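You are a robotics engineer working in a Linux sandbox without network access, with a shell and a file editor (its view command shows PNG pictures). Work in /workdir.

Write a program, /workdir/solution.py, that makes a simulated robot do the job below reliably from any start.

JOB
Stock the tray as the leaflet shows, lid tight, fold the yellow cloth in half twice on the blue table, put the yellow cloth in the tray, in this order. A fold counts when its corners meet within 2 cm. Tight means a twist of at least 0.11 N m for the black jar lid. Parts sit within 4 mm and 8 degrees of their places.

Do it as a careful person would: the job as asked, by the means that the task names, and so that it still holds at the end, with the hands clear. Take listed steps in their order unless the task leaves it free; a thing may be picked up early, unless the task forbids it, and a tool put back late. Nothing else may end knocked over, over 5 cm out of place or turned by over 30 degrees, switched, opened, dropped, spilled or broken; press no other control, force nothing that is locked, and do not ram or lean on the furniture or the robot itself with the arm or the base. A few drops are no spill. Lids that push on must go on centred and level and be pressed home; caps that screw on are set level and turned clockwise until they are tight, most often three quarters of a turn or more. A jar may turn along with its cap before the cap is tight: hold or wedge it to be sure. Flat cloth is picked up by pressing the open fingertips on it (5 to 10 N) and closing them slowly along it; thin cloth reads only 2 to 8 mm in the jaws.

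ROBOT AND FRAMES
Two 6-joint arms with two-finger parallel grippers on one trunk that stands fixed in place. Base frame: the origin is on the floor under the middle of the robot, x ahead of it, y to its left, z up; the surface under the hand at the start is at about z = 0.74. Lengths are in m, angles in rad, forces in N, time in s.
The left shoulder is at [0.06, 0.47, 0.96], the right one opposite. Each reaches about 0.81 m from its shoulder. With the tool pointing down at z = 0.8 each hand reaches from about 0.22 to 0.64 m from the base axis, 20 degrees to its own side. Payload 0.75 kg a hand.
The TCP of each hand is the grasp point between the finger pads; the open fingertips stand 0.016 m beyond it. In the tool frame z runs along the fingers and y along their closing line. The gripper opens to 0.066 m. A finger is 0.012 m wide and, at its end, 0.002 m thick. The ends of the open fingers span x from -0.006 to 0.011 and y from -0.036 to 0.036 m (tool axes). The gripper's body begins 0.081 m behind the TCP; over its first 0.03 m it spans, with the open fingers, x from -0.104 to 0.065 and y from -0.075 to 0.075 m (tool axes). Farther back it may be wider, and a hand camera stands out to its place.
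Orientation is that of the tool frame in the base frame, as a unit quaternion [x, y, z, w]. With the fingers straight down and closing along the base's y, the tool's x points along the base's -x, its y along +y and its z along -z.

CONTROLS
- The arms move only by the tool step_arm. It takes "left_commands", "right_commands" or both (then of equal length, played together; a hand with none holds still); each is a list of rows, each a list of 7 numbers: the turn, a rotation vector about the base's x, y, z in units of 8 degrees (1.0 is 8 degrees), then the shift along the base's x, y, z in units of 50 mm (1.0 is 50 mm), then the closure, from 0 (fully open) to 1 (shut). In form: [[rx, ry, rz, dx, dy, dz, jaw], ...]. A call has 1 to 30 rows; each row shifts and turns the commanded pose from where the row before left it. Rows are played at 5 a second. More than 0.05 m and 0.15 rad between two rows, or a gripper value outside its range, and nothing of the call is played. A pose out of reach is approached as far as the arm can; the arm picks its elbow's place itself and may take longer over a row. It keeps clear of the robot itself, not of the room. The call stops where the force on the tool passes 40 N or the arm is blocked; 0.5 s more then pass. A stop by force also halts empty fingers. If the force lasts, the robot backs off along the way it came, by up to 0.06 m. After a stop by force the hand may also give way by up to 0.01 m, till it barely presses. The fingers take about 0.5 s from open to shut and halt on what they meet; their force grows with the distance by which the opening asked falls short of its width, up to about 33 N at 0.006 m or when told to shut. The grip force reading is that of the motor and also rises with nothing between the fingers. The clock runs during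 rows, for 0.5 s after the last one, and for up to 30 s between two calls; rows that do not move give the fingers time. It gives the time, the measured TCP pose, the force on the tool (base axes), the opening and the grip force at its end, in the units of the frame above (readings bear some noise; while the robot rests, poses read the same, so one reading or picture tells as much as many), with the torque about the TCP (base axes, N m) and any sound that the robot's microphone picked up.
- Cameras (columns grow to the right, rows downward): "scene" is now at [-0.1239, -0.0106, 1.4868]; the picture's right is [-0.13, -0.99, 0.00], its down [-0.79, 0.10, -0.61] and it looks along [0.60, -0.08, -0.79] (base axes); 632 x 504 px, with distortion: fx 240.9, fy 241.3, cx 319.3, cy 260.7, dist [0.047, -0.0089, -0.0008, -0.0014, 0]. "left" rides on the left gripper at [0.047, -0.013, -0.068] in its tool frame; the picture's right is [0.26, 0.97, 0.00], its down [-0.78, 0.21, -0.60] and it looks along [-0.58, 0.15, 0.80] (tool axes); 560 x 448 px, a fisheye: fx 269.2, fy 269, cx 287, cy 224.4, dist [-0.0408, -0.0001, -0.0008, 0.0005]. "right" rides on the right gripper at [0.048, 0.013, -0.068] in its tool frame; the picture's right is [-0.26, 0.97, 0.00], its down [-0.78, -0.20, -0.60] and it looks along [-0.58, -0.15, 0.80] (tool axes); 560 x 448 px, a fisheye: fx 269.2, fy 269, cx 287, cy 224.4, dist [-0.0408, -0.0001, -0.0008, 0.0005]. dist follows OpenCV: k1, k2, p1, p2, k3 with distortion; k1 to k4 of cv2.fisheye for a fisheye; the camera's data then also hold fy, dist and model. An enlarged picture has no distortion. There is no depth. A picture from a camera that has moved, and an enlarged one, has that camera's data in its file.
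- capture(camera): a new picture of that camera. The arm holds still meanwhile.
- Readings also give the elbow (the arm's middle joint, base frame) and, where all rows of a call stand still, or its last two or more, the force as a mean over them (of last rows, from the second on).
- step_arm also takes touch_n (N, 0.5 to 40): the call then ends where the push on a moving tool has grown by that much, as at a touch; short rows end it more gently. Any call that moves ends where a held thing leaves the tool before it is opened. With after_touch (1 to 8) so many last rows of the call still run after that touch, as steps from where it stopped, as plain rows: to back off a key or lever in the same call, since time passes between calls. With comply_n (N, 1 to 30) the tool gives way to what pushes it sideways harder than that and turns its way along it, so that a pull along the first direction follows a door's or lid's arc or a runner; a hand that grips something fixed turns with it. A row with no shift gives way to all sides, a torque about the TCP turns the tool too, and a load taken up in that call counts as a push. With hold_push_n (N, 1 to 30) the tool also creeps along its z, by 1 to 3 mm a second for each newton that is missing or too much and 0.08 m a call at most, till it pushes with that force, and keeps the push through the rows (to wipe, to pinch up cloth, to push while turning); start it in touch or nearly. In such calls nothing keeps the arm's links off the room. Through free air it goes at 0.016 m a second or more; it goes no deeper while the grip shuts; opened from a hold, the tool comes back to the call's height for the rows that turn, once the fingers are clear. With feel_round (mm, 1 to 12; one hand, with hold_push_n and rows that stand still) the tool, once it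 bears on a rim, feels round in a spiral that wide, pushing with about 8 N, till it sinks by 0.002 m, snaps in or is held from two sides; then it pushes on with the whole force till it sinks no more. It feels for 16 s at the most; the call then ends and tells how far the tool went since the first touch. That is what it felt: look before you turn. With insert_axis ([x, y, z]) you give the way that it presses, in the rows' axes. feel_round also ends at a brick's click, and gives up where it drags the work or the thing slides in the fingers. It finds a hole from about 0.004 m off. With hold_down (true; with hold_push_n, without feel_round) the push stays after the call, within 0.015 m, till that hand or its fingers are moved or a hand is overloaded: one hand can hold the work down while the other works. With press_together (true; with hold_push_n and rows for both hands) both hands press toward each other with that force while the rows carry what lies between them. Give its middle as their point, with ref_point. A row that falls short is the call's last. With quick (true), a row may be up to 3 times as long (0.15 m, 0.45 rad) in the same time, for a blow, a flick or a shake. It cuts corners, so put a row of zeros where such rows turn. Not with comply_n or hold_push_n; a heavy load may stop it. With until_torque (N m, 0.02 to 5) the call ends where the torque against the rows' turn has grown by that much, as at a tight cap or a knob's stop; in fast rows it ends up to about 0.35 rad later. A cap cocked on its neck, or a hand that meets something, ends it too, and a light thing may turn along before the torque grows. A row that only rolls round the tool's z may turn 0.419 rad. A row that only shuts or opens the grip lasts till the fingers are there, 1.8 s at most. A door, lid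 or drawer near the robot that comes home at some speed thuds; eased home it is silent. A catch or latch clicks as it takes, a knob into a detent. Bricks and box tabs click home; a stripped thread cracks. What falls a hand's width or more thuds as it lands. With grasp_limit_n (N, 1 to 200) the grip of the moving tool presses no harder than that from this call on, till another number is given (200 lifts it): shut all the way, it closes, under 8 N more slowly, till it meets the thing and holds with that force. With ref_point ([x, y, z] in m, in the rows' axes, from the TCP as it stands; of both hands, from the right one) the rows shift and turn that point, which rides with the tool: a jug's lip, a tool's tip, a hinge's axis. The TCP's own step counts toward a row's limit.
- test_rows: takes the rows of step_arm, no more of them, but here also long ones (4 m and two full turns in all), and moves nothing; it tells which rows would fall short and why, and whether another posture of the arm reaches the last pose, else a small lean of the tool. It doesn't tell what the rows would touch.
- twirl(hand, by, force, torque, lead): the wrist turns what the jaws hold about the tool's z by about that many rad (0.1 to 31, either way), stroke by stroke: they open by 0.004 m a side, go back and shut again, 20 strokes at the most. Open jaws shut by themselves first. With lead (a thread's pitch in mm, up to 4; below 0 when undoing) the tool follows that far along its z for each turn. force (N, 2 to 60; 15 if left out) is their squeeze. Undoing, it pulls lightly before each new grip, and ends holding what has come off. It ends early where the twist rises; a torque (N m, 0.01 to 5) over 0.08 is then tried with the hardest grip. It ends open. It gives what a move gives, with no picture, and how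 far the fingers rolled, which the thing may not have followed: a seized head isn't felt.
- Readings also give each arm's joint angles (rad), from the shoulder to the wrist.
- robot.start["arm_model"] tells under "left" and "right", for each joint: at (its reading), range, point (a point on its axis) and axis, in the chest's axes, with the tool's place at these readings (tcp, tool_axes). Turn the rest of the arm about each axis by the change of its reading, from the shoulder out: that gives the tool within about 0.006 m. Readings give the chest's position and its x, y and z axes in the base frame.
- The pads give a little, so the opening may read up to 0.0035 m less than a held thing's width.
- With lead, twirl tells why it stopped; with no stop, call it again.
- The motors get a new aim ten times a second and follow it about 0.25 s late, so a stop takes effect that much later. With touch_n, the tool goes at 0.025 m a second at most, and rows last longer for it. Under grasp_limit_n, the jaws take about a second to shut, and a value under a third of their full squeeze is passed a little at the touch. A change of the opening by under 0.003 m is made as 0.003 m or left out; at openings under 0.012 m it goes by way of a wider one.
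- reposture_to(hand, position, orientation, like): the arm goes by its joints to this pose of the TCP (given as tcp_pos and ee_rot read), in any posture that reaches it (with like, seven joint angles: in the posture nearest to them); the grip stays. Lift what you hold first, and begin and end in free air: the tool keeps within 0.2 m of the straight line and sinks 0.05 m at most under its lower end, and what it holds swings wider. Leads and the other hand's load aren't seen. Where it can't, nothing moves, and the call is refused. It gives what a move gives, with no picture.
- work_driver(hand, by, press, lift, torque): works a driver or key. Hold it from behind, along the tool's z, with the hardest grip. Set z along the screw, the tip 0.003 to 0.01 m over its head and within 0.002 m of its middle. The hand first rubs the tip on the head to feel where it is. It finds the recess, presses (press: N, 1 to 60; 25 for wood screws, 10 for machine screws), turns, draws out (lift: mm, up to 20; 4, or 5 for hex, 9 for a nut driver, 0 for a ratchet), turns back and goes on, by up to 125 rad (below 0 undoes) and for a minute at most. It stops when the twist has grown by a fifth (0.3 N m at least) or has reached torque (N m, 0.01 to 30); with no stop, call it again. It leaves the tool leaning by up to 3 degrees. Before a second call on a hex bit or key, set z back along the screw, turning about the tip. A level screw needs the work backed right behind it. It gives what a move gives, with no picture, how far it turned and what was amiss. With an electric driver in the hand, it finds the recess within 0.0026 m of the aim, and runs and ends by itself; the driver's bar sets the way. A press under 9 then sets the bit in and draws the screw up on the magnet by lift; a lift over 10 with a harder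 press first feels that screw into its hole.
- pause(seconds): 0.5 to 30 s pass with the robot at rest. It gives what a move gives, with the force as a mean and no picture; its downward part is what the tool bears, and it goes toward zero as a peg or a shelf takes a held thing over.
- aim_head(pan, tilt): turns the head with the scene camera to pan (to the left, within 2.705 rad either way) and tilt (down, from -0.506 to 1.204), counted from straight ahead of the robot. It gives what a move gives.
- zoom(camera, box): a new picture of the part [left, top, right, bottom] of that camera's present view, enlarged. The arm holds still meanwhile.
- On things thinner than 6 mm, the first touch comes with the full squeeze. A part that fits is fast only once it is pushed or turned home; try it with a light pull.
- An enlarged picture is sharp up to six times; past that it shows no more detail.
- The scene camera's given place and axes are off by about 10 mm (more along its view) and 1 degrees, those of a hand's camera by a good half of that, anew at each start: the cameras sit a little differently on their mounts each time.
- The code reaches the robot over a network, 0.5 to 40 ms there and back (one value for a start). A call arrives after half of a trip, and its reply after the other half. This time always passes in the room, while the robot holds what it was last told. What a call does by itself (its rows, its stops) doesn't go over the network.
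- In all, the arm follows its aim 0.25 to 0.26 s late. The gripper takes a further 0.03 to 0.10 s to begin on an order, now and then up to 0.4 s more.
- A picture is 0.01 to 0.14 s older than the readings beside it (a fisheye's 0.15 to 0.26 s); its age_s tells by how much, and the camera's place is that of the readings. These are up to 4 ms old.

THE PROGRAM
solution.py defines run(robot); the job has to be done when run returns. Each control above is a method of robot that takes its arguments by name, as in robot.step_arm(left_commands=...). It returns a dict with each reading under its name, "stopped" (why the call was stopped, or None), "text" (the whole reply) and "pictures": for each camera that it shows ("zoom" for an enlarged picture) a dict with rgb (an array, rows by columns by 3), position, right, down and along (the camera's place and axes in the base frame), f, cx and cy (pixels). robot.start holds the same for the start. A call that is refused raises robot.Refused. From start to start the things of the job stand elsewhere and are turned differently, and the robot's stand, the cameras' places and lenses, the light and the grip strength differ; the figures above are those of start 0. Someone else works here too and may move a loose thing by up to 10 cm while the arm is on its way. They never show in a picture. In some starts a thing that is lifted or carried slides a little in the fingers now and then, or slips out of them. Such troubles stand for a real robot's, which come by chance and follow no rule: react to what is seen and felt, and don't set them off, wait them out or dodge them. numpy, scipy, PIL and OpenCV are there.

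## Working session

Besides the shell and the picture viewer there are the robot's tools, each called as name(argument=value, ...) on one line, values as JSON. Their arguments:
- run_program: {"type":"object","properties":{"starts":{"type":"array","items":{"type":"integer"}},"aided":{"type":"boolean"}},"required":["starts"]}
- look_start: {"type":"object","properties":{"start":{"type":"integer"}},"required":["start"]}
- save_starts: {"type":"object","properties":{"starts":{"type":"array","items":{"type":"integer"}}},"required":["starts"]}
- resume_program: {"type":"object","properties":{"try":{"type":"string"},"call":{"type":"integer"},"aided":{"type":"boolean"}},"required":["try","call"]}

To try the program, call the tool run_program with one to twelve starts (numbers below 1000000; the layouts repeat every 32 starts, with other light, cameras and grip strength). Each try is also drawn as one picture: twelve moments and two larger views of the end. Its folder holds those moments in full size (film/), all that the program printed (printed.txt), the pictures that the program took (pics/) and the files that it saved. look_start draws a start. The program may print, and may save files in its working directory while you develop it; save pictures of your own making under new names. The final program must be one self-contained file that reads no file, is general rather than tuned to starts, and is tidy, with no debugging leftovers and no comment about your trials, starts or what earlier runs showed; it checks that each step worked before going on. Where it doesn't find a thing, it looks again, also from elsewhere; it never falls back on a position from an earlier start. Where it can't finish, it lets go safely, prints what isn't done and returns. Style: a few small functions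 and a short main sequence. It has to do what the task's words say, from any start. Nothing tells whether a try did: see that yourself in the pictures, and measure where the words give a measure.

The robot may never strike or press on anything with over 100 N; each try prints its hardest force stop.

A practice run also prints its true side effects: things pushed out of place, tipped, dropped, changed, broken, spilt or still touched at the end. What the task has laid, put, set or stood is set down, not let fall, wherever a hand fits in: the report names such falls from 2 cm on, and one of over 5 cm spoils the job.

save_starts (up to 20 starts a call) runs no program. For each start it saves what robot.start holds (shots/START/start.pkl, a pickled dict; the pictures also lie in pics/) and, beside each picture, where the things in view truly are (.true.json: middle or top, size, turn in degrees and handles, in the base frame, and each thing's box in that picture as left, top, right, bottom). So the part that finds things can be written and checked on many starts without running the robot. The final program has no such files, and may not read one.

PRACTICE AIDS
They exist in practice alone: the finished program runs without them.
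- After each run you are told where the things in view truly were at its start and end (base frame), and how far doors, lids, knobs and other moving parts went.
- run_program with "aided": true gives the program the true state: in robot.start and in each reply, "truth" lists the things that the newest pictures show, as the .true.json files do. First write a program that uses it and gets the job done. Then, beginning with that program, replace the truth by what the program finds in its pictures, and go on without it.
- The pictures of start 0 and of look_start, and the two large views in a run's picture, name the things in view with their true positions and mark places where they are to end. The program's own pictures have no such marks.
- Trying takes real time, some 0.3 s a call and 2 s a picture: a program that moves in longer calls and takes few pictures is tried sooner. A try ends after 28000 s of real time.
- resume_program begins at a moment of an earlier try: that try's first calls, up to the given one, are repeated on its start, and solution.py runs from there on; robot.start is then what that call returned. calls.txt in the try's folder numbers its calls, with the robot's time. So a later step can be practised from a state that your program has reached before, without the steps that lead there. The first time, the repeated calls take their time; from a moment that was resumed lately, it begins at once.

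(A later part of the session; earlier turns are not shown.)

```bash
cd /workdir && cat src/85_handling.py && cat exp/cloth2.py
```

```text
# ---------------------------------------------------------------- handling the cloth

TIPS = np.array([0.002, 0, 0.016])  # the fingertips in tool axes

Pick = namedtuple("Pick", "cost spot pose span")


def fingertips(arm):
    return apply(arm.pose, TIPS)


def level(point, height=0.0):
    return np.r_[point[:2], TABLE + height]


def holding(*arms):
    return all(arm.closure == 1 and arm.width > 0.0008 for arm in arms)


def heading_of(arm, turn=0.0):
    """The hand's heading after turning it by some degrees, as far as its wrist can roll all over the table."""
    ahead = bearing(arm.pose[:3, 3] - arm.shoulder)
    heading = ahead + wrapped(bearing(np.cross(arm.pose[:3, 1], UP)) - ahead) + turn
    return np.clip(heading, -130 - 35 * arm.sign, 130 - 35 * arm.sign)


def reaching(arm, grip):
    """Tool pose for this pose of the fingertips, tilted outward as far as the reach needs."""
    axis = unit(np.cross(grip[:3, 3] - arm.shoulder, UP))
    poses = [nudged(grip, np.r_[0, 0, 0, np.radians(tilt) * axis]) @ frame(-TIPS) for tilt in range(0, 75, 3)]
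    return next((pose for pose in poses if arm.stretch(pose) < REACH - 0.018), poses[-1])


def carry(grips, way, speed=0.2):
    """Take the cloth through the poses of the way, in which `grips` gives each hand's fingertips."""
    together({arm: [reaching(arm, pose @ grip) for pose in way] for arm, grip in grips.items()}, speed)
    if not holding(*grips) or any(length(fingertips(arm) - (way[-1] @ grip)[:3, 3]) > 0.025 for arm, grip in grips.items()):
        raise Trouble("the cloth could not be carried")


def draw_along(arm, points, turn=0.0, speed=0.2):
    carry({arm: tool((0, 0, 0), heading_of(arm, turn))}, [frame(point) for point in points], speed)


def pinching(bench, arm, spot, heading, lean, things):
    """A way to close the fingers at a spot: over the rim with the outer one on the table, or else both on the cloth."""
    span = 0.025 + 0.006 * spot.layers if spot.out.any() else 0.03 + 0.01 * spot.layers
    rise = THICK * (spot.layers - 0.4)
    centre = frame(level(spot.at + (0.008 - span / 2) * spot.out, rise / 2), rise / span * np.cross(UP, spot.out))
    toe = TIPS + (np.clip(lean / 800, -0.006, 0.007), 0, 0)  # a leaning finger stands on its corner
    pose = centre @ tool((0, 0, 0), heading, lean) @ frame(-toe)
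    roll = abs(wrapped(heading - bearing(spot.at - arm.shoulder))) / 90
    cost = effort(arm, pose, span, things) if bench.on_table(spot.at + 0.008 * spot.out) else np.inf
    return Pick(cost + abs(lean) / 12 + roll ** 2, spot, pose, span)


def best_pinching(bench, arm, spots, headings=None, leans=(0, 10, 20, -10, -20, 28, 36)):
    things, best = bench.obstacles(), Pick(np.inf, None, None, None)
    for lean in leans:
        for spot in spots if abs(lean) / 12 < best.cost else ():
            picks = [pinching(bench, arm, spot, heading, lean, things) for heading in headings or bearing(spot.out) + np.array([90, -90])]
            best = min(best, *picks, key=lambda pick: pick.cost)
    return best


def sweep(picks):
    """Bear down on the open fingertips and close them; at a rim, the inner finger keeps its place."""
    down = unit(sum(arm.way(-UP) for arm in picks)).tolist()
    play_both({arm: arm.rest(5) for arm in picks}, hold_push_n=7, insert_axis=down)
    rows = {}
    for arm, pick in picks.items():
        step, arm.bite = arm.nudge(-pick.spot.out * (arm.width / 2 + 0.004) / 6)[:6], arm.width - 0.008
        closures, arm.closure, arm.drive[1] = np.linspace(arm.closure, 1, 7)[1:], 1.0, 1
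        rows[arm] = [step + [float(closure)] for closure in closures] + arm.rest(3)
    before = {arm: fingertips(arm) for arm in picks}  #DEV
    play_both(rows, hold_push_n=7, insert_axis=down)
    for arm, pick in picks.items(): trace("sweep", arm.side, arm.width, "moved", np.round(1000 * (fingertips(arm) - before[arm]), 1), "off", np.round(1000 * (before[arm] - apply(pick.pose, TIPS)), 1), arm.force)  #DEV
    together({arm: [raised(arm.pose, 0.008)] for arm in picks}, 0.1)


def pinch(bench, picks):
    """Pinch the cloth up with one or both hands, where their cameras find the spots; gives whether they hold it."""
    if any(pick.cost == np.inf for pick in picks.values()):
        return False
    for arm, pick in picks.items():
        arm.closure = 1 - pick.span / OPEN
        bench.travel(arm, arm.within_reach(pick.pose @ frame((0, 0, -0.09))))
        radius = length(pick.spot.rim - pick.spot.at).max() + 0.05
        shift, miss = Outline(bench, arm.look(), pick.spot.at, radius, pick.spot.layers).shift_of(pick.spot)
        trace("spot", arm.side, pick.spot.at, np.round(shift * 1000), round(miss * 1000, 1))  #DEV
        picks[arm] = pick._replace(pose=shifted(pick.pose, shift))
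        arm.move(raised(picks[arm].pose, 0.03))
        arm.lower(raised(picks[arm].pose, 0.004 + 0.001 * pick.spot.layers))
    sweep(picks)
    # a loop with a flat top keeps the fingers apart and lets its inner layer go: take a deeper bite
    again = {arm: pick for arm, pick in picks.items() if pick.spot.layers == 2 and arm.width > 0.0065 or not holding(arm)}
    for arm, pick in again.items():
        arm.grip(pick.span + 0.01)
        arm.move(raised(shifted(pick.pose, -0.005 * pick.spot.out), 0.005), speed=0.08)
    if again:
        sweep(again)
    for arm, pick in picks.items(): arm.look(); trace("pinch", arm.side, pick.spot.at, round(bearing(pick.spot.out)), np.round(pick.pose[:3, 2], 2), "width", arm.width, "again" if arm in again else "", "tips", fingertips(arm), "truth", cloth_truth(arm))  #DEV
    return holding(*picks)


def release(*arms, width=0.04):
    for arm in arms:
        arm.closure = 1 - width / OPEN
    together({arm: [arm.pose] * 4 + [arm.within_reach(arm.pose @ frame((0, 0, -up))) for up in (0.04, 0.1)] for arm in arms}, 0.12)


def put_down(bench):
    """Whatever the hands still hold of the cloth, lay it on the free table."""
    for arm in bench.arms[::-1]:
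        if holding(arm) and not (arm is bench.right and holding(bench.left)):
            way = [level(fingertips(arm), 0.4), bench.spot(0.12, 0.15, 0.4), bench.spot(0.25, 0.22 + 0.1 * arm.sign, 0.04)]
            together({arm: [reaching(arm, tool(point, heading_of(arm))) for point in way]})
        release(arm)
        bench.park(arm)


def aside(bench, y, least):
    """How far from the tray to work so as to be at this y between the arms, but at least so far."""
    return max(y - bench.spot(0, 0)[1], least)


def lay_out(bench, margin, drop):
    """Let the cloth hang from both hands by this drop, and draw its lower part over the near edge onto the table.

    The right hand keeps this margin from the tray."""
    left, right = map(fingertips, bench.arms)
    yaw, span = bearing(bench.desk[:3, 0]), min(length(left - right), 0.34)
    turn = wrapped(yaw + 90 - bearing(left - right))
    grips = {arm: tool((0, arm.sign * span / 2, 0), heading_of(arm, turn) - yaw) for arm in bench.arms}
    start, y = level((left + right) / 2, 0.14), margin + span / 2
    lift = bench.spot(0.07, y, drop + 0.05) - start
    hang = [frame(start + part * lift, np.radians(yaw - turn + part * turn) * UP) for part in np.linspace(0, 1, 5)]
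    way = [frame(bench.spot(x, y, z), np.radians(yaw) * UP) for x, z in (
        (-0.03, drop + 0.03), (-0.03, drop - 0.05), (0.1, drop - 0.09), (drop - 0.025, 0.11))]
    trace("apart", round(span, 3), round(turn))  #DEV
    carry(grips, hang + way[:1])
    carry(grips, way[1:], 0.12)


def set_down(bench):
    """Draw the cloth out to its end, lower it as far as there is room for the hands, and open the right one."""
    things, paths = bench.obstacles(), {}
    for arm in bench.arms:
        poses = [reaching(arm, tool(level(fingertips(arm) + (0.12 - z) * 0.7 * bench.desk[:3, 0], z), heading_of(arm)))
                 for z in np.arange(0.02, 0.1, 0.01)]
        paths[arm] = [next((pose for pose in poses if clearance(pose, 0.05, things) > 0.008), arm.pose)]
    together(paths, 0.12)
    release(bench.right)


# ---------------------------------------------------------------- spreading the cloth

def shake_out(bench, anchor):
    """Lift the cloth by a tip with the left hand, let it hang, and draw it out on the table, keeping hold.

    What lies farthest from where it was held before (the anchor) is likely to be a corner. Gives the tip's doubt."""
    arm, way, outline = bench.left, unit(bench.spot(0.3, 0.4) - bench.spot(0, 0)), see_cloth(bench)
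    tips, choices = list(outline.tips()), []
    fars = [0.2 if anchor is None else length(tip.at - anchor) for tip in tips]
    for tip, far in zip(tips, fars):
        pick = best_pinching(bench, arm, outline.spots(tip))
        doubt = min(tip.doubt, 1) if far > max(0.25, max(fars) - 0.02) else tip.doubt + 1
        choices.append((pick.cost / 4 + doubt + 5 * (far < 0.12), doubt, pick))
    for _, doubt, pick in sorted(choices, key=lambda c: c[0])[:4]:
        if pinch(bench, {arm: pick}):
            start = bench.spot(0.03, aside(bench, -0.135, 0.02))
            draw_along(arm, [level(fingertips(arm), 0.04), level((pick.spot.at + outline.centre) / 2, 0.25)])
            path = [(0.12, 0.48), (0, 0.48), (0.03, 0.44), (0.13, 0.39), (0.29, 0.23), (0.445, 0.04), (0.465, 0.02)]
            turn = wrapped(2 * (bearing(way) - bearing(pick.spot.out))) / 2
            draw_along(arm, [level(start + far * way, z) for far, z in path], turn, 0.17)
            return doubt
    raise Trouble("the cloth could not be picked up")


def best_chord(bench, outline, anchor):
    """The picks by which the cloth is likeliest to hang open, with none for the left hand if it keeps its anchor.

    Gives them with the doubts that the left and the right one are at corners, or None if no pair will do."""
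    left, right = bench.arms
    tips, weight, best = list(outline.tips()), np.clip(3 * (1 - outline.share), 0.6, 1.5), (12, None)
    lefts, rights = ([({arm: best_pinching(bench, arm, [spot])}, tip) for tip in tips for spot in outline.spots(tip)] for arm in bench.arms)
    for picks, other in lefts + [({}, anchor)] * bool(anchor):
        for second, tip in rights:
            chord, both = other.at - tip.at, {**picks, **second}
            far, doubts = length(chord), min(tip.doubt, 3) + min(other.doubt, 3)
            if far > 0.35 and other is anchor and outline.share < 0.7:  # opposite corners would fold it in two
                side = best_pinching(bench, right, outline.beside(tip, 0.09))
                best = min(best, (side.cost / 4 + doubts + 3, ({right: side}, other.doubt, 3)), key=lambda b: b[0])
            if 0.18 < far < 0.35 and chord @ bench.desk[:3, 1] > -0.05 and all(pick.spot for pick in both.values()):
                # a corner pinched along the held edge is apt to stay turned over
                cost = sum(pick.cost / 4 + 1.5 - 1.5 * arm.sign * pick.spot.out @ chord / far for arm, pick in both.items())
                cost += weight * doubts + abs(far - 0.305) / 0.04 + outline.bulge(tip.at, other.at) / 0.01
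                best = min(best, (cost + len(picks) + 4 * (far < 0.29 and outline.share > 0.6), (both, other.doubt, tip.doubt)), key=lambda b: b[0])
    trace("chord", round(best[0], 1), best[1] and [p.spot.at for p in best[1][0].values()], best[1] and best[1][1:])  #DEV
    return best[1]


def brush(bench, outline, corner):
    """Stroke a turned-over corner outward while the other hand pins the cloth."""
    arm, other = bench.arms if corner < 2 else bench.arms[::-1]
    out, things = unit(outline.corners[corner] - outline.corners[corner - 2]), bench.obstacles()
    strokes = {other: [outline.centre - 0.08 * out], arm: [outline.corners[corner] + far * out for far in (-0.06, 0.025)]}
    for hand, points in strokes.items():
        ways = [[reaching(hand, tool(level(point, 0.006), hand.sign * heading)) for point in points] for heading in (0, 45, 90)]
        cost, strokes[hand] = min(((sum(effort(hand, pose, 0, things) for pose in way), way) for way in ways), key=lambda w: w[0])
        if cost == np.inf:
            return trace("brush impossible", corner)
    for hand, way in strokes.items():
        hand.closure = 1.0
        bench.travel(hand, hand.within_reach(raised(way[0], 0.05)))
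        hand.lower(way[0])
        hand.press(*((2.5,) if hand is arm else (12,)), hold_down=hand is other)
    arm.press(2.5, [arm.nudge(0.085 * out / 10)] * 10)
    together({hand: [hand.within_reach(raised(hand.pose, 0.05))] for hand in bench.arms})


def spread(bench):
    """Open the cloth out until it lies flat with all four corners; gives its outline."""
    left, doubt, lays, brushed = bench.left, 3, 0, []
    for _ in range(30):
        bench.park(*[arm for arm in bench.arms if not holding(arm)])
        outline, anchor = see_cloth(bench), Tip(level(fingertips(left)), None, doubt) if holding(left) else None
        snap(bench, "spread", outline)  #DEV
        doubts, square = outline.doubts(), outline.share > 0.86 and outline.sides.min() > 0.27
        trace("step", round(outline.share, 2), outline.sides.round(3), doubts.round(1))  #DEV
        turned = [k for k in range(4) if doubts[k] > 3 and k not in brushed]
        if square and anchor:
            release(left)
        elif square and doubts.max() < 3 + lays / 2 and outline.sides.min() > 0.295:
            return outline
        elif square and turned:
            brush(bench, outline, turned[0])
            brushed.append(turned[0])
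        else:
            chord, brushed = best_chord(bench, outline, anchor) if lays < 5 else None, []
            if anchor and (not chord or left in chord[0]):
                release(left)
            if not chord:
                bench.park()
                doubt, lays = shake_out(bench, anchor and anchor.at), 0
            elif pinch(bench, chord[0]):
                margin, drop = (0.06, 0.3) if chord[2] < 2 or outline.share > 0.7 else (0.1, 0.26)
                lay_out(bench, aside(bench, -0.1, margin), drop)
                set_down(bench)
                doubt, lays = chord[1] + 0.5, lays + 1
            else:
                release(*chord[0])
                lays += 0.5
    raise Trouble("the cloth could not be spread out")


# ---------------------------------------------------------------- folding the cloth

def fold(bench, outline, insets, stances, hang, way):
    """Pinch the cloth up between the middles of its left and right sides, let both halves hang, and lay them down.

    The stances are the hands' headings and leans; the pinches are laid from the pose `hang` this way along its x."""
    ends = outline.middle(0), outline.middle(2)
    across, picks, grips = unit(ends[0] - ends[1]), {}, {}
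    yaw, span = bearing(across) - 90, length(ends[0] - ends[1]) - sum(insets)
    for arm, end, inset, (heading, leans) in zip(bench.arms, ends, insets, stances):
        spot = outline.spot(end - arm.sign * inset * across, 0 * UP, 0.2)
        picks[arm] = best_pinching(bench, arm, [spot], [yaw + heading], leans)
        grips[arm] = tool((0, arm.sign * span / 2, 0), heading, leans[0])
    trace("fold", outline.layers, ends, round(yaw), [round(p.cost, 1) for p in picks.values()])  #DEV
    if not pinch(bench, picks):
        raise Trouble("the cloth could not be picked up")
    snap(bench, "gathered")  #DEV
    start = frame(level(sum(map(fingertips, bench.arms)) / 2, 0.175), np.radians(yaw) * UP)
    carry(grips, [raised(start, -0.14)] + [nudged(start, part * gap(start, raised(hang, 0.17))) for part in np.linspace(0, 1, 5)], 0.14)
    snap(bench, "hang")  #DEV
    carry(grips, [hang @ frame((way * x, 0, z)) for x, z in ((0.012, 0.14), (0.15, 0.045), (0.18, 0.016))], 0.1)
    release(*grips, width=0.022)
    bench.park()
    return see_cloth(bench, 2 * outline.layers)


def first_fold(bench):
    """Fold the spread cloth, and lay it down with the crease on its left."""
    hang = frame(bench.spot(0.175, aside(bench, -0.06, 0.065)), turn_of(bench.desk) - np.pi / 2 * UP)
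    outline = fold(bench, spread(bench), (0.04, 0.03), ((90, (0, 10, -10, 20)), (90, (25, 0, 10, 18, 32))), hang, -1)
    snap(bench, "fold1", outline)  #DEV
    trace("end", round(outline.share, 3), outline.sides.round(3), outline.corners[:, :2].round(3).tolist())  #DEV
    return outline


def second_fold(bench, outline):
    """Fold the strip with the hands leaning apart, and lay it down with the crease on its far side."""
    hang = frame(bench.spot(0.005, aside(bench, -0.03, 0.125)), turn_of(bench.desk))
    outline = fold(bench, outline, (0.015, 0.019), ((90, (-15, -21)), (-90, (-15, -21, -27))), hang, 1)
    snap(bench, "fold2", outline)  #DEV
    trace("end", round(outline.share, 3), outline.sides.round(3), outline.corners[:, :2].round(3).tolist())  #DEV
    return outline


def stow(bench, outline):
    """Draw the folded cloth by its last crease round and over the tray's wall, so that its layers stay flat."""
    arm, out = bench.right, unit(np.cross(outline.corners[1] - outline.corners[2], UP))
    if not pinch(bench, {arm: best_pinching(bench, arm, [outline.spot(outline.middle(1), out)], [bearing(out) + 90], (12, 20, 28))}):
        raise Trouble("the folded cloth could not be picked up")
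    well, height = bench.tray.pose @ frame((*Tray.WELL, 0)), 0.05
    (x, y, _), yaw = apply(inv(well), outline.middle(1) - SIDE / 4 * out), np.radians(wrapped(bearing(out) - bearing(well[:3, 0])))
    way = [frame((x - x * np.sin(a), y + x - x * np.cos(a), height), (yaw * (1 - a / 1.57) - a) * UP) for a in np.linspace(0, 1.57, 6)]
    way += [frame((0, y, z), -1.57 * UP) for y, z in ((0.03, height), (-0.005, 0.02))]
    carry({arm: tool((SIDE / 4 - arm.bite, 0, 0), 90, 12)}, [well @ pose for pose in way], 0.08)
    release(arm, width=0.05)


VARIANT={'limit':400}
def run(robot):
    robot=Rec(robot); b=Bench(robot)
    b.park(); b.find_tray(); b.calibrate(); b.map_table(); clear_table(b); b.park()
    checkpoint(b,'clear')
    for _ in range(4):
        try:
            o=first_fold(b); checkpoint(b,'fold1'); o=second_fold(b,o); checkpoint(b,'fold2'); stow(b,o); b.park(); snap(b,'end'); return
        except Trouble as e:
            print(e); trace('trouble',e); snap(b,'held')
            if robot.last['time']>VARIANT['limit']: return
            if holding(*b.arms): set_down(b)
            release(*b.arms)
```

```bash
cd /workdir && cat src/10_geometry.py src/20_view.py src/30_arm.py
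```

```text
from collections import namedtuple

import cv2
import numpy as np
from scipy.spatial import ConvexHull, cKDTree
from scipy.spatial.transform import Rotation

TABLE = 0.74  # height of the table top; the arms are calibrated against it
UP = np.array([0.0, 0.0, 1.0])


class Trouble(Exception):
    """A step could not be done."""


# ---------------------------------------------------------------- geometry

def unit(v):
    v = np.asarray(v, float)
    return v / (np.linalg.norm(v, axis=-1, keepdims=True) + 1e-12)


def length(v):
    return np.linalg.norm(v, axis=-1)


def frame(at=(0, 0, 0), turn=(0, 0, 0)):
    """4 x 4 pose from a place and a rotation vector."""
    pose = np.eye(4)
    pose[:3, :3] = cv2.Rodrigues(np.array(turn, float))[0]
    pose[:3, 3] = at
    return pose


def turn_of(pose):
    return Rotation.from_matrix(pose[:3, :3]).as_rotvec()


def apply(pose, points):
    return np.asarray(points, float) @ pose[:3, :3].T + pose[:3, 3]


def inv(pose):
    return np.linalg.inv(pose)


def shifted(pose, by):
    return frame(by) @ pose


def raised(pose, by):
    return shifted(pose, by * UP)


def nudged(pose, x):
    """The pose shifted by x[:3] and turned about its own origin by x[3:], in base axes."""
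    return frame(pose[:3, 3] + x[:3], x[3:]) @ frame(-pose[:3, 3]) @ pose


def gap(start, end):
    """The nudge that takes start to end."""
    return np.r_[end[:3, 3] - start[:3, 3], turn_of(end @ inv(start))]


def tool(at, heading=0.0, lean=0.0):
    """Tool pose whose fingers point down, leaning by `lean` towards `heading` (degrees)."""
    return frame(at, np.radians(heading) * UP) @ frame(turn=(0, np.radians(180 - lean), 0))


def bearing(v):
    return np.degrees(np.arctan2(v[1], v[0]))


def towards(degrees):
    return np.array([np.cos(np.radians(degrees)), np.sin(np.radians(degrees)), 0.0])


def wrapped(degrees):
    return (degrees + 180) % 360 - 180


def solve(residual, x, spread, rounds=3, tolerance=np.inf):
    """Robust Gauss-Newton with a zero-mean prior; gives the solution and its information."""
    x, spread = np.array(x, float), np.asarray(spread, float)
    for _ in range(rounds):
        r = residual(x)
        slope = np.stack([(residual(x + d) - r) / 1e-4 for d in np.diag(spread * 1e-4)], 1)
        weighted = slope.T / (1 + (r / tolerance) ** 2)
        information = weighted @ slope + np.eye(len(x))
        x -= spread * np.linalg.solve(information, weighted @ r + x / spread)
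    return x, information / np.outer(spread, spread)


# ---------------------------------------------------------------- pictures

COLOURS = {"table": (90, 130, 165), "white": (190, 203, 198), "balm": (220, 240, 125), "green": (67, 135, 93),
           "lime": (95, 215, 102), "brown": (56, 53, 55), "label": (38, 87, 170), "orange": (190, 114, 67),
           "wood": (92, 61, 48), "black": (51, 55, 58), "cloth": (205, 180, 75)}


def stated_pose(picture):
    pose = frame(picture["position"])
    axes = np.array([picture["right"], picture["down"], picture["along"]]).T
    pose[:3, :3] = Rotation.from_matrix(axes).as_matrix()
    return pose


class View:
    """A picture together with the corrected pose of its camera."""

    def __init__(self, picture, correction, hand=None, width=0.0):
        self.picture, self.hand, self.width = picture, hand, width
        self.rgb = np.asarray(picture["rgb"], np.float32)
        self.smooth = blur(self.rgb, 0.9)
        self.pose = correction @ stated_pose(picture)
        self.eye, self.maps = self.pose[:3, 3], {}

    def likeness(self, name):
        """How much each pixel looks like a colour, from 0 to 1, in the light that the blue table shows."""
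        if name not in self.maps:
            blue = self.rgb[self.rgb[..., 2] > 1.3 * self.rgb[..., 0] + 10]
            light = np.median(blue, 0) / COLOURS["table"] if len(blue) > 2000 else 1
            have, want = self.smooth / light + 15, np.add(COLOURS[name], 15)
            tint = length(have / have.sum(-1, keepdims=True) - want / want.sum())
            shade = np.log(have.sum(-1) / want.sum())
            self.maps[name] = np.float32(np.exp(-(tint / 0.08) ** 2 - (shade / 0.8) ** 2))
        return self.maps[name]

    def project(self, points):
        p = self.picture
        x, y, z = np.moveaxis((np.asarray(points, float) - self.eye) @ self.pose[:3, :3], -1, 0)
        k = p.get("dist")
        if p.get("model") == "fisheye":
            r = np.hypot(x, y) + 1e-12
            angle = np.arctan2(r, z)
            scale = angle * np.polyval([k[3], k[2], k[1], k[0], 1], angle ** 2) / r
            a, b = x * scale, y * scale
        else:
            a, b = x / np.maximum(z, 1e-3), y / np.maximum(z, 1e-3)
            if k is not None:
                r2 = np.minimum(a * a + b * b, 3.0)
                scale = np.polyval([k[4], k[1], k[0], 1], r2)
                a, b = (a * scale + 2 * k[2] * a * b + k[3] * (r2 + 2 * a * a),
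                        b * scale + 2 * k[3] * a * b + k[2] * (r2 + 2 * b * b))
        return np.stack([p["cx"] + p["f"] * a, p["cy"] + p.get("fy", p["f"]) * b], -1)

    def contains(self, pixels):
        size = np.array(self.rgb.shape[1::-1])
        inside = np.all((pixels > 2) & (pixels < size - 3), axis=-1)
        if self.picture.get("model") == "fisheye":
            inside &= length(pixels - size / 2) < 0.49 * size[0]
        return inside

    def hidden(self, points):
        """Which of these points lie behind the fingers of the hand that goes with this view."""
        if self.hand is None:
            return np.zeros(np.shape(points)[:-1], bool)
        points, eye = apply(inv(self.hand), points), apply(inv(self.hand), self.eye)
        ray = unit(points - eye)[..., None, :]
        near = np.maximum(-ray @ eye - 0.075, 0.03)
        steps = np.minimum(near + np.arange(0, 0.11, 0.004), length(points - eye)[..., None])
        return hand_distance(eye + ray * steps[..., None], self.width).min(-1) < 0.0015


def sample(image, pixels):
    """Bilinear values of an image at an array of pixel positions."""
    count = pixels[..., 0].size
    flat = np.zeros((-count % 1024 + count, 2), np.float32)
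    flat[:count] = pixels.reshape(-1, 2)
    values = cv2.remap(image, flat.reshape(-1, 1024, 2), None, cv2.INTER_LINEAR, borderMode=cv2.BORDER_REPLICATE)
    return values.reshape(len(flat), -1)[:count].reshape(pixels.shape[:-1] + image.shape[2:])


def blur(image, sigma):
    return cv2.GaussianBlur(np.asarray(image, np.float32), (0, 0), sigma)


def largest(mask):
    """The largest patch of a mask, without specks and threads."""
    count, labels, stats, _ = cv2.connectedComponentsWithStats(cv2.morphologyEx(np.uint8(mask), cv2.MORPH_OPEN, np.ones((3, 3))))
    return np.uint8(labels == 1 + stats[1:, cv2.CC_STAT_AREA].argmax() if count > 1 else labels)


def plane_grid(low, high, step, z):
    xs, ys = (np.arange(a, b, step) for a, b in zip(low, high))
    return np.stack(np.meshgrid(xs, ys, [z], indexing="ij"), -1)[:, :, 0]


def edge_pixels(view, edges, pose):
    """Picture positions and inward normals of a shape's edge points."""
    points, along, inward = edges[:3]
    at, ahead, inside = (view.project(apply(pose, points + 1e-4 * d)) for d in (0, along, inward))
    normal = unit((ahead - at)[:, ::-1] * [1, -1])
    return at, normal * np.sign(((inside - at) * normal).sum(1))[:, None]


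def find_edges(view, shape, pose, reach):
    """For each edge point of the shape, the best matching picture edge within `reach` pixels."""
    edges = shape.edges(apply(inv(pose), view.eye), reach)
    at, normal = edge_pixels(view, edges, pose)
    steps = np.arange(-reach - 1, reach + 1.01, 0.5)
    strength = shape.contrast(sample(view.smooth, at[:, None] + steps[:, None] * normal[:, None]), edges, reach)
    steps = steps[1:-1]
    best = (strength * np.exp(-0.3 * (steps / reach) ** 2)).argmax(1)
    inner = np.clip(best, 1, len(steps) - 2)
    before, peak, after = (strength[np.arange(len(at)), inner + d] for d in (-1, 0, 1))
    offset = steps[inner] + 0.5 * np.clip((after - before) / np.maximum(2 * (2 * peak - before - after), 1e-3), -1, 1)
    seen = view.contains(at) & ~view.hidden(apply(pose, edges[0]))
    found = seen & (best == inner) & (peak > 4)
    targets = at + (offset - edges[3])[:, None] * normal
    return edges[0][found], targets[found], normal[found], seen.sum()


def fit_shape(views, shape, place, spread, x=None, reaches=(8, 5, 3, 2)):
    """Fit x so that the shape at the poses place(x), one for each view, lies on the pictures' edges.

    Gives x and, for each view, the share of the shape's visible edges that match.
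    """
    x = np.zeros(len(spread)) if x is None else x
    for reach in reaches:
        matches = [find_edges(view, shape, pose, reach) for view, pose in zip(views, place(x))]

        def misses(x):
            return [((view.project(apply(pose, points)) - targets) * normals).sum(1)
                    for view, pose, (points, targets, normals, _) in zip(views, place(x), matches)]

        noise = max(1.0, reach / 2)
        x = solve(lambda x: np.concatenate(misses(x)) / noise, x, spread, 3, 0.5)[0]
    return x, np.array([(np.abs(miss) < 1.2).sum() / max(match[3], 30) for miss, match in zip(misses(x), matches)])


# ---------------------------------------------------------------- arms

OPEN = 0.066
WRIST, REACH = (0, 0, -0.2), 0.594  # the wrist in tool axes, and how far from the shoulder it may go
PINCH = np.array([0.002, 0, 0.01])  # where in tool axes the fingers take hold
BODY = np.array([(-0.12, 0, -0.081), (0.068, 0, -0.058), (0, 0.078, -0.08), (0, -0.078, -0.08)])  # its corners
JOINTS = [0, 1, 3, 4, 5, 6]
SLACK = np.array([1.5, 13, 5, 2, 2.5, 1.5]) * 1e-3  # how far friction lets each joint trail its aim (rad)
# spread of an arm's errors: joint zeros, place and turn of its base, place and turn of its camera
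ARM_SPREAD = np.r_[0.03, 0.02, 0.02, 0.08, 0.04, 0.05, [0.004] * 3, [0.01] * 3, [0.006] * 3, [0.008] * 3]


def hand_distance(points, width):
    """Rough distance of points (tool axes) from a gripper that is open by `width`."""
    x, y, z = np.moveaxis(points, -1, 0)
    y, back = np.abs(y), 0.016 - z
    out = y - width / 2

    def box(x0, x1, half, z0, z1):
        return np.max([x0 - x, x - x1, y - half, z0 - z, z - z1], 0)

    fingers = np.max([-back, back - 0.1, -out, 0.9 * (out - np.minimum(0.003 + 0.48 * back, 0.04)),
                      -x - 0.006 - 0.2 * back, 0.9 * (x - np.minimum(0.007 + 0.45 * back, 0.035))], 0)
    return np.min([fingers, box(-0.035, 0.04, 0.078, -0.25, -0.08), box(0.035, 0.068, 0.028, -0.1, -0.058),
                   box(-0.12, 0, 0.026, -0.15, -0.081)], 0)


class Arm:
    """One arm: its calibrated kinematics and its moves. All poses are true poses, not readings."""

    def __init__(self, robot, side):
        self.robot, self.side = robot, side
        model = robot.start["arm_model"][side]
        chest = np.array(robot.start["chest position"])
        self.zero = np.array(model["at"])[JOINTS]
        self.pivots = np.array(model["point"])[JOINTS] + chest
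        self.axes = unit(np.array(model["axis"])[JOINTS])
        self.home = frame(model["tcp"] + chest, Rotation.from_matrix(np.array(model["tool_axes"]).T).as_rotvec())
        self.shoulder = self.pivots[1]
        self.sign = np.sign(self.shoulder[1])
        self.limits = np.array(model["range"])[JOINTS] + [0.04, -0.04]
        self.limits[2, 0] = 0.6  # never quite stretched out
        self.error = np.zeros(len(ARM_SPREAD))
        self.camera = inv(self.read_pose(robot.start)) @ stated_pose(robot.start["pictures"][side])
        self.reply, self.closure, self.drive, self.bite = robot.start, 0.0, np.zeros(6), 0.0

    def read_pose(self, reply):
        return frame(reply[self.side + "_tcp_pos"], Rotation.from_quat(reply[self.side + "_ee_rot"]).as_rotvec())

    def chain(self, q):
        """Nominal tool pose and Jacobian at the joint angles q."""
        pose, pivots, axes = np.eye(4), [], []
        for pivot, axis, angle in zip(self.pivots, self.axes, q - self.zero):
            pivots.append(apply(pose, pivot))
            axes.append(pose[:3, :3] @ axis)
            link = frame(turn=axis * angle)
            link[:3, 3] = pivot - link[:3, :3] @ pivot
            pose = pose @ link
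        pose = pose @ self.home
        return pose, np.vstack([np.cross(axes, pose[:3, 3] - np.array(pivots)).T, np.transpose(axes)])

    def base(self, error):
        return frame(self.shoulder + error[6:9], error[9:12]) @ frame(-self.shoulder)

    def correction(self, q, error):
        """What turns a pose read at the joint angles q into the true one."""
        return self.base(error) @ self.chain(q + error[:6])[0] @ inv(self.chain(q)[0])

    def camera_correction(self, q, error):
        read = self.chain(q)[0]
        mount = nudged(self.camera, error[12:]) @ inv(self.camera)
        return self.correction(q, error) @ read @ mount @ inv(read)

    @property
    def q(self):
        return np.array(self.reply[self.side + "_joint angles"])[JOINTS]

    @property
    def pose(self):
        return self.correction(self.q, self.error) @ self.read_pose(self.reply)

    @property
    def width(self):
        return self.reply[self.side + "_grip_width"]

    @property
    def force(self):
        return np.array(self.reply[self.side + "_ft_force"])

    def pose_at(self, q):
        return self.base(self.error) @ self.chain(q + self.error[:6])[0]

    def joints_for(self, pose, q=None):
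        """Joint readings at which the tool has this pose, searched from q, and whether it gets there."""
        pose = inv(self.base(self.error)) @ pose
        if q is None:
            wrist, sense = apply(pose, WRIST) - self.shoulder, self.axes[0, 2]
            elbow = 0.2 + 2 * np.arccos(min(length(wrist) / 0.606, 0.99))
            shoulder = 1.47 - elbow / 2 - np.arcsin(wrist[2] / length(wrist))
            q = np.array([np.radians(bearing(wrist)) * sense, shoulder, elbow, 0, 0, 0])
            q[3:] = Rotation.from_rotvec(turn_of(inv(self.chain(q)[0]) @ pose)).as_euler("ZYZ") * [sense, 1, sense]
        else:
            q = q + self.error[:6]
        for _ in range(20):
            now, jacobian = self.chain(q)
            miss = gap(now, pose)
            if length(miss) < 1e-5:
                break
            step = np.linalg.solve(jacobian.T @ jacobian + 1e-5 * np.eye(6), jacobian.T @ miss)
            q = q + step * min(1, 0.4 / np.abs(step).max())
        return q - self.error[:6], length(miss) < 1e-3

    def stretch(self, pose):
        return length(apply(pose, WRIST) - self.shoulder)

    def strain(self, pose):
        """How awkward this pose is for the arm: 0 at ease, infinite out of reach."""
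        if not 0.22 < self.stretch(pose) < REACH:
            return np.inf
        q, found = self.joints_for(pose)
        if not found or q[4] < 0.25 or np.any(q < self.limits[:, 0]) or np.any(q > self.limits[:, 1]):
            return np.inf
        return max(self.stretch(pose) - 0.55, 0) * 25 + max(0.6 - q[4], 0) * 3 + (q[3] / 2) ** 2 + (q[5] / 2.5) ** 2

    def within_reach(self, pose):
        out = apply(pose, WRIST) - self.shoulder
        level = length(out[:2])
        return shifted(pose, -np.r_[out[:2], 0] / level * max(level - np.sqrt((REACH - 0.002) ** 2 - out[2] ** 2), 0))

    def swing(self, start, end):
        """Poses on the way from start to end when the joints turn evenly."""
        a, b = self.joints_for(start, self.q)[0], self.joints_for(end)[0]
        way = gap(start, end)
        count = int(max(length(way[:3]) / 0.04, np.abs(b - a).max() / 0.13, length(way[3:]) / 0.13)) + 1
        return [self.pose_at(a + (b - a) * k / count) for k in range(count + 1)]

    def aim(self, q):
        """The commanded pose that holds the joints at q against sag and friction."""
        sag = np.array([0, -0.012 - 0.016 * np.sin(q[1] + 0.2), -0.01, 0, 0.002, 0])
        return self.chain(q + sag + SLACK * self.drive)[0]

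    def rows(self, poses, counts):
        """Rows that take the tool through these poses, with so many rows for each."""
        true, q, rows = self.pose, self.joints_for(self.pose, self.q)[0], []
        aim = self.aim(q)
        for pose, count in zip(poses, counts):
            for k in range(1, count + 1):
                before, q = q, self.joints_for(nudged(true, gap(true, pose) * k / count), q)[0]
                self.drive = np.where(np.abs(q - before) > 0.001, np.sign(q - before), self.drive)
                step, aim = gap(aim, self.aim(q)), self.aim(q)
                parts = int(max(length(step[:3]) / 0.049, length(step[3:]) / 0.145)) + 1
                rows += [np.r_[step[3:] / np.radians(8), step[:3] / 0.05] / parts] * parts
            true = pose
        return [[*map(float, row), self.closure] for row in rows]

    def counts(self, poses, speed):
        """How many rows each leg through the poses takes at this speed."""
        ways = [gap(start, end) for start, end in zip([self.pose, *poses], poses)]
        return [int(max(length(way[:3]) * 5, length(way[3:]) * 1.6) / speed) + 1 for way in ways]

    def play(self, rows, **options):
        return play_both({self: rows}, **options)

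    def rest(self, count=1):
        return [[0.0] * 6 + [self.closure]] * count

    def move(self, *poses, speed=0.2, **options):
        """Go through the poses in straight lines; gives why the move was stopped, if it was."""
        stopped = self.play(self.rows(poses, self.counts(poses, speed)), **options)
        trace("move", self.side, np.round(poses[-1][:3, 3], 4), np.round(gap(poses[-1], self.pose) * ([1e3] * 3 + [57] * 3), 1), self.force, self.width, stopped or "")  #DEV
        return stopped

    def lower(self, pose):
        """Go down to the pose in shrinking steps that correct sideways; gives whether nothing halted the hand."""
        stalls = 0
        while (height := self.pose[2, 3] - pose[2, 3]) > 0.0012 and stalls < 3:
            down = min(height, max(height / 2, 0.004), 0.015)
            stopped = self.move(raised(pose, height - down), speed=0.08)
            stalls = 3 if stopped else (stalls + 1) * (self.pose[2, 3] - pose[2, 3] > height - 0.3 * down)
        return height < 0.004

    def way(self, direction):
        """A true direction in the axes of the rows."""
        q = self.joints_for(shifted(self.pose, 0.005 * direction), self.q)[0]
        return unit(gap(self.chain(self.joints_for(self.pose, self.q)[0])[0], self.chain(q)[0])[:3])

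    def nudge(self, shift):
        """One plain row for a small true shift."""
        return [0.0, 0.0, 0.0, *map(float, self.way(unit(shift)) * length(shift) / 0.05), self.closure]

    def press(self, force, rows=None, **options):
        """Bear down with this force, at rest or through the rows."""
        stopped = self.play(rows or self.rest(5), hold_push_n=force, insert_axis=self.way(-UP).tolist(), **options)
        trace("press", self.side, np.round(self.pose[:3, 3], 4), self.force, self.reply[self.side + "_ft_torque"], self.width, (stopped or "")[:70])  #DEV
        self.drive[1] = 1
        return stopped

    def ease(self):
        """Take the push away again, without lifting."""
        for _ in range(4):
            if self.force[2] > 5:
                self.play([self.nudge(UP * min(self.force[2] - 2, 15) / 1000)])

    def grip(self, width, wait=4, **options):
        self.closure = float(np.clip(1 - width / OPEN, 0, 1))
        self.play(self.rest(wait), **options)
        return self.width

    def look(self, box=None):
        self.play(self.rest())
        q = self.q
        if box is None:
            picture = self.robot.capture(camera=self.side)["pictures"][self.side]
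        else:
            picture = self.robot.zoom(camera=self.side, box=box)["pictures"]["zoom"]
        view = View(picture, self.camera_correction(q, self.error), self.pose, self.width)
        view.q = q
        return view


def play_both(rows, **options):
    """Play each arm's rows at once; gives why they were stopped, if they were."""
    most = max(map(len, rows.values()))
    for i in range(0, most, 30):
        reply = next(iter(rows)).robot.step_arm(**options, **{
            arm.side + "_commands": (rows[arm] + arm.rest(most))[i:min(i + 30, most)] for arm in rows})
        for arm in rows:
            arm.reply = reply
        if reply["stopped"]:
            break
    return reply["stopped"]


def together(paths, speed=0.2):
    """Take both hands through their poses at once; `paths` gives equally many for each arm."""
    counts = np.max([arm.counts(poses, speed) for arm, poses in paths.items()], 0)
    stopped = play_both({arm: arm.rows(poses, counts) for arm, poses in paths.items()})
    for arm, poses in paths.items(): trace("move2", arm.side, np.round(poses[-1][:3, 3], 4), np.round(gap(poses[-1], arm.pose) * ([1e3] * 3 + [57] * 3), 1), arm.force, arm.width, stopped or "")  #DEV
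    return stopped
```

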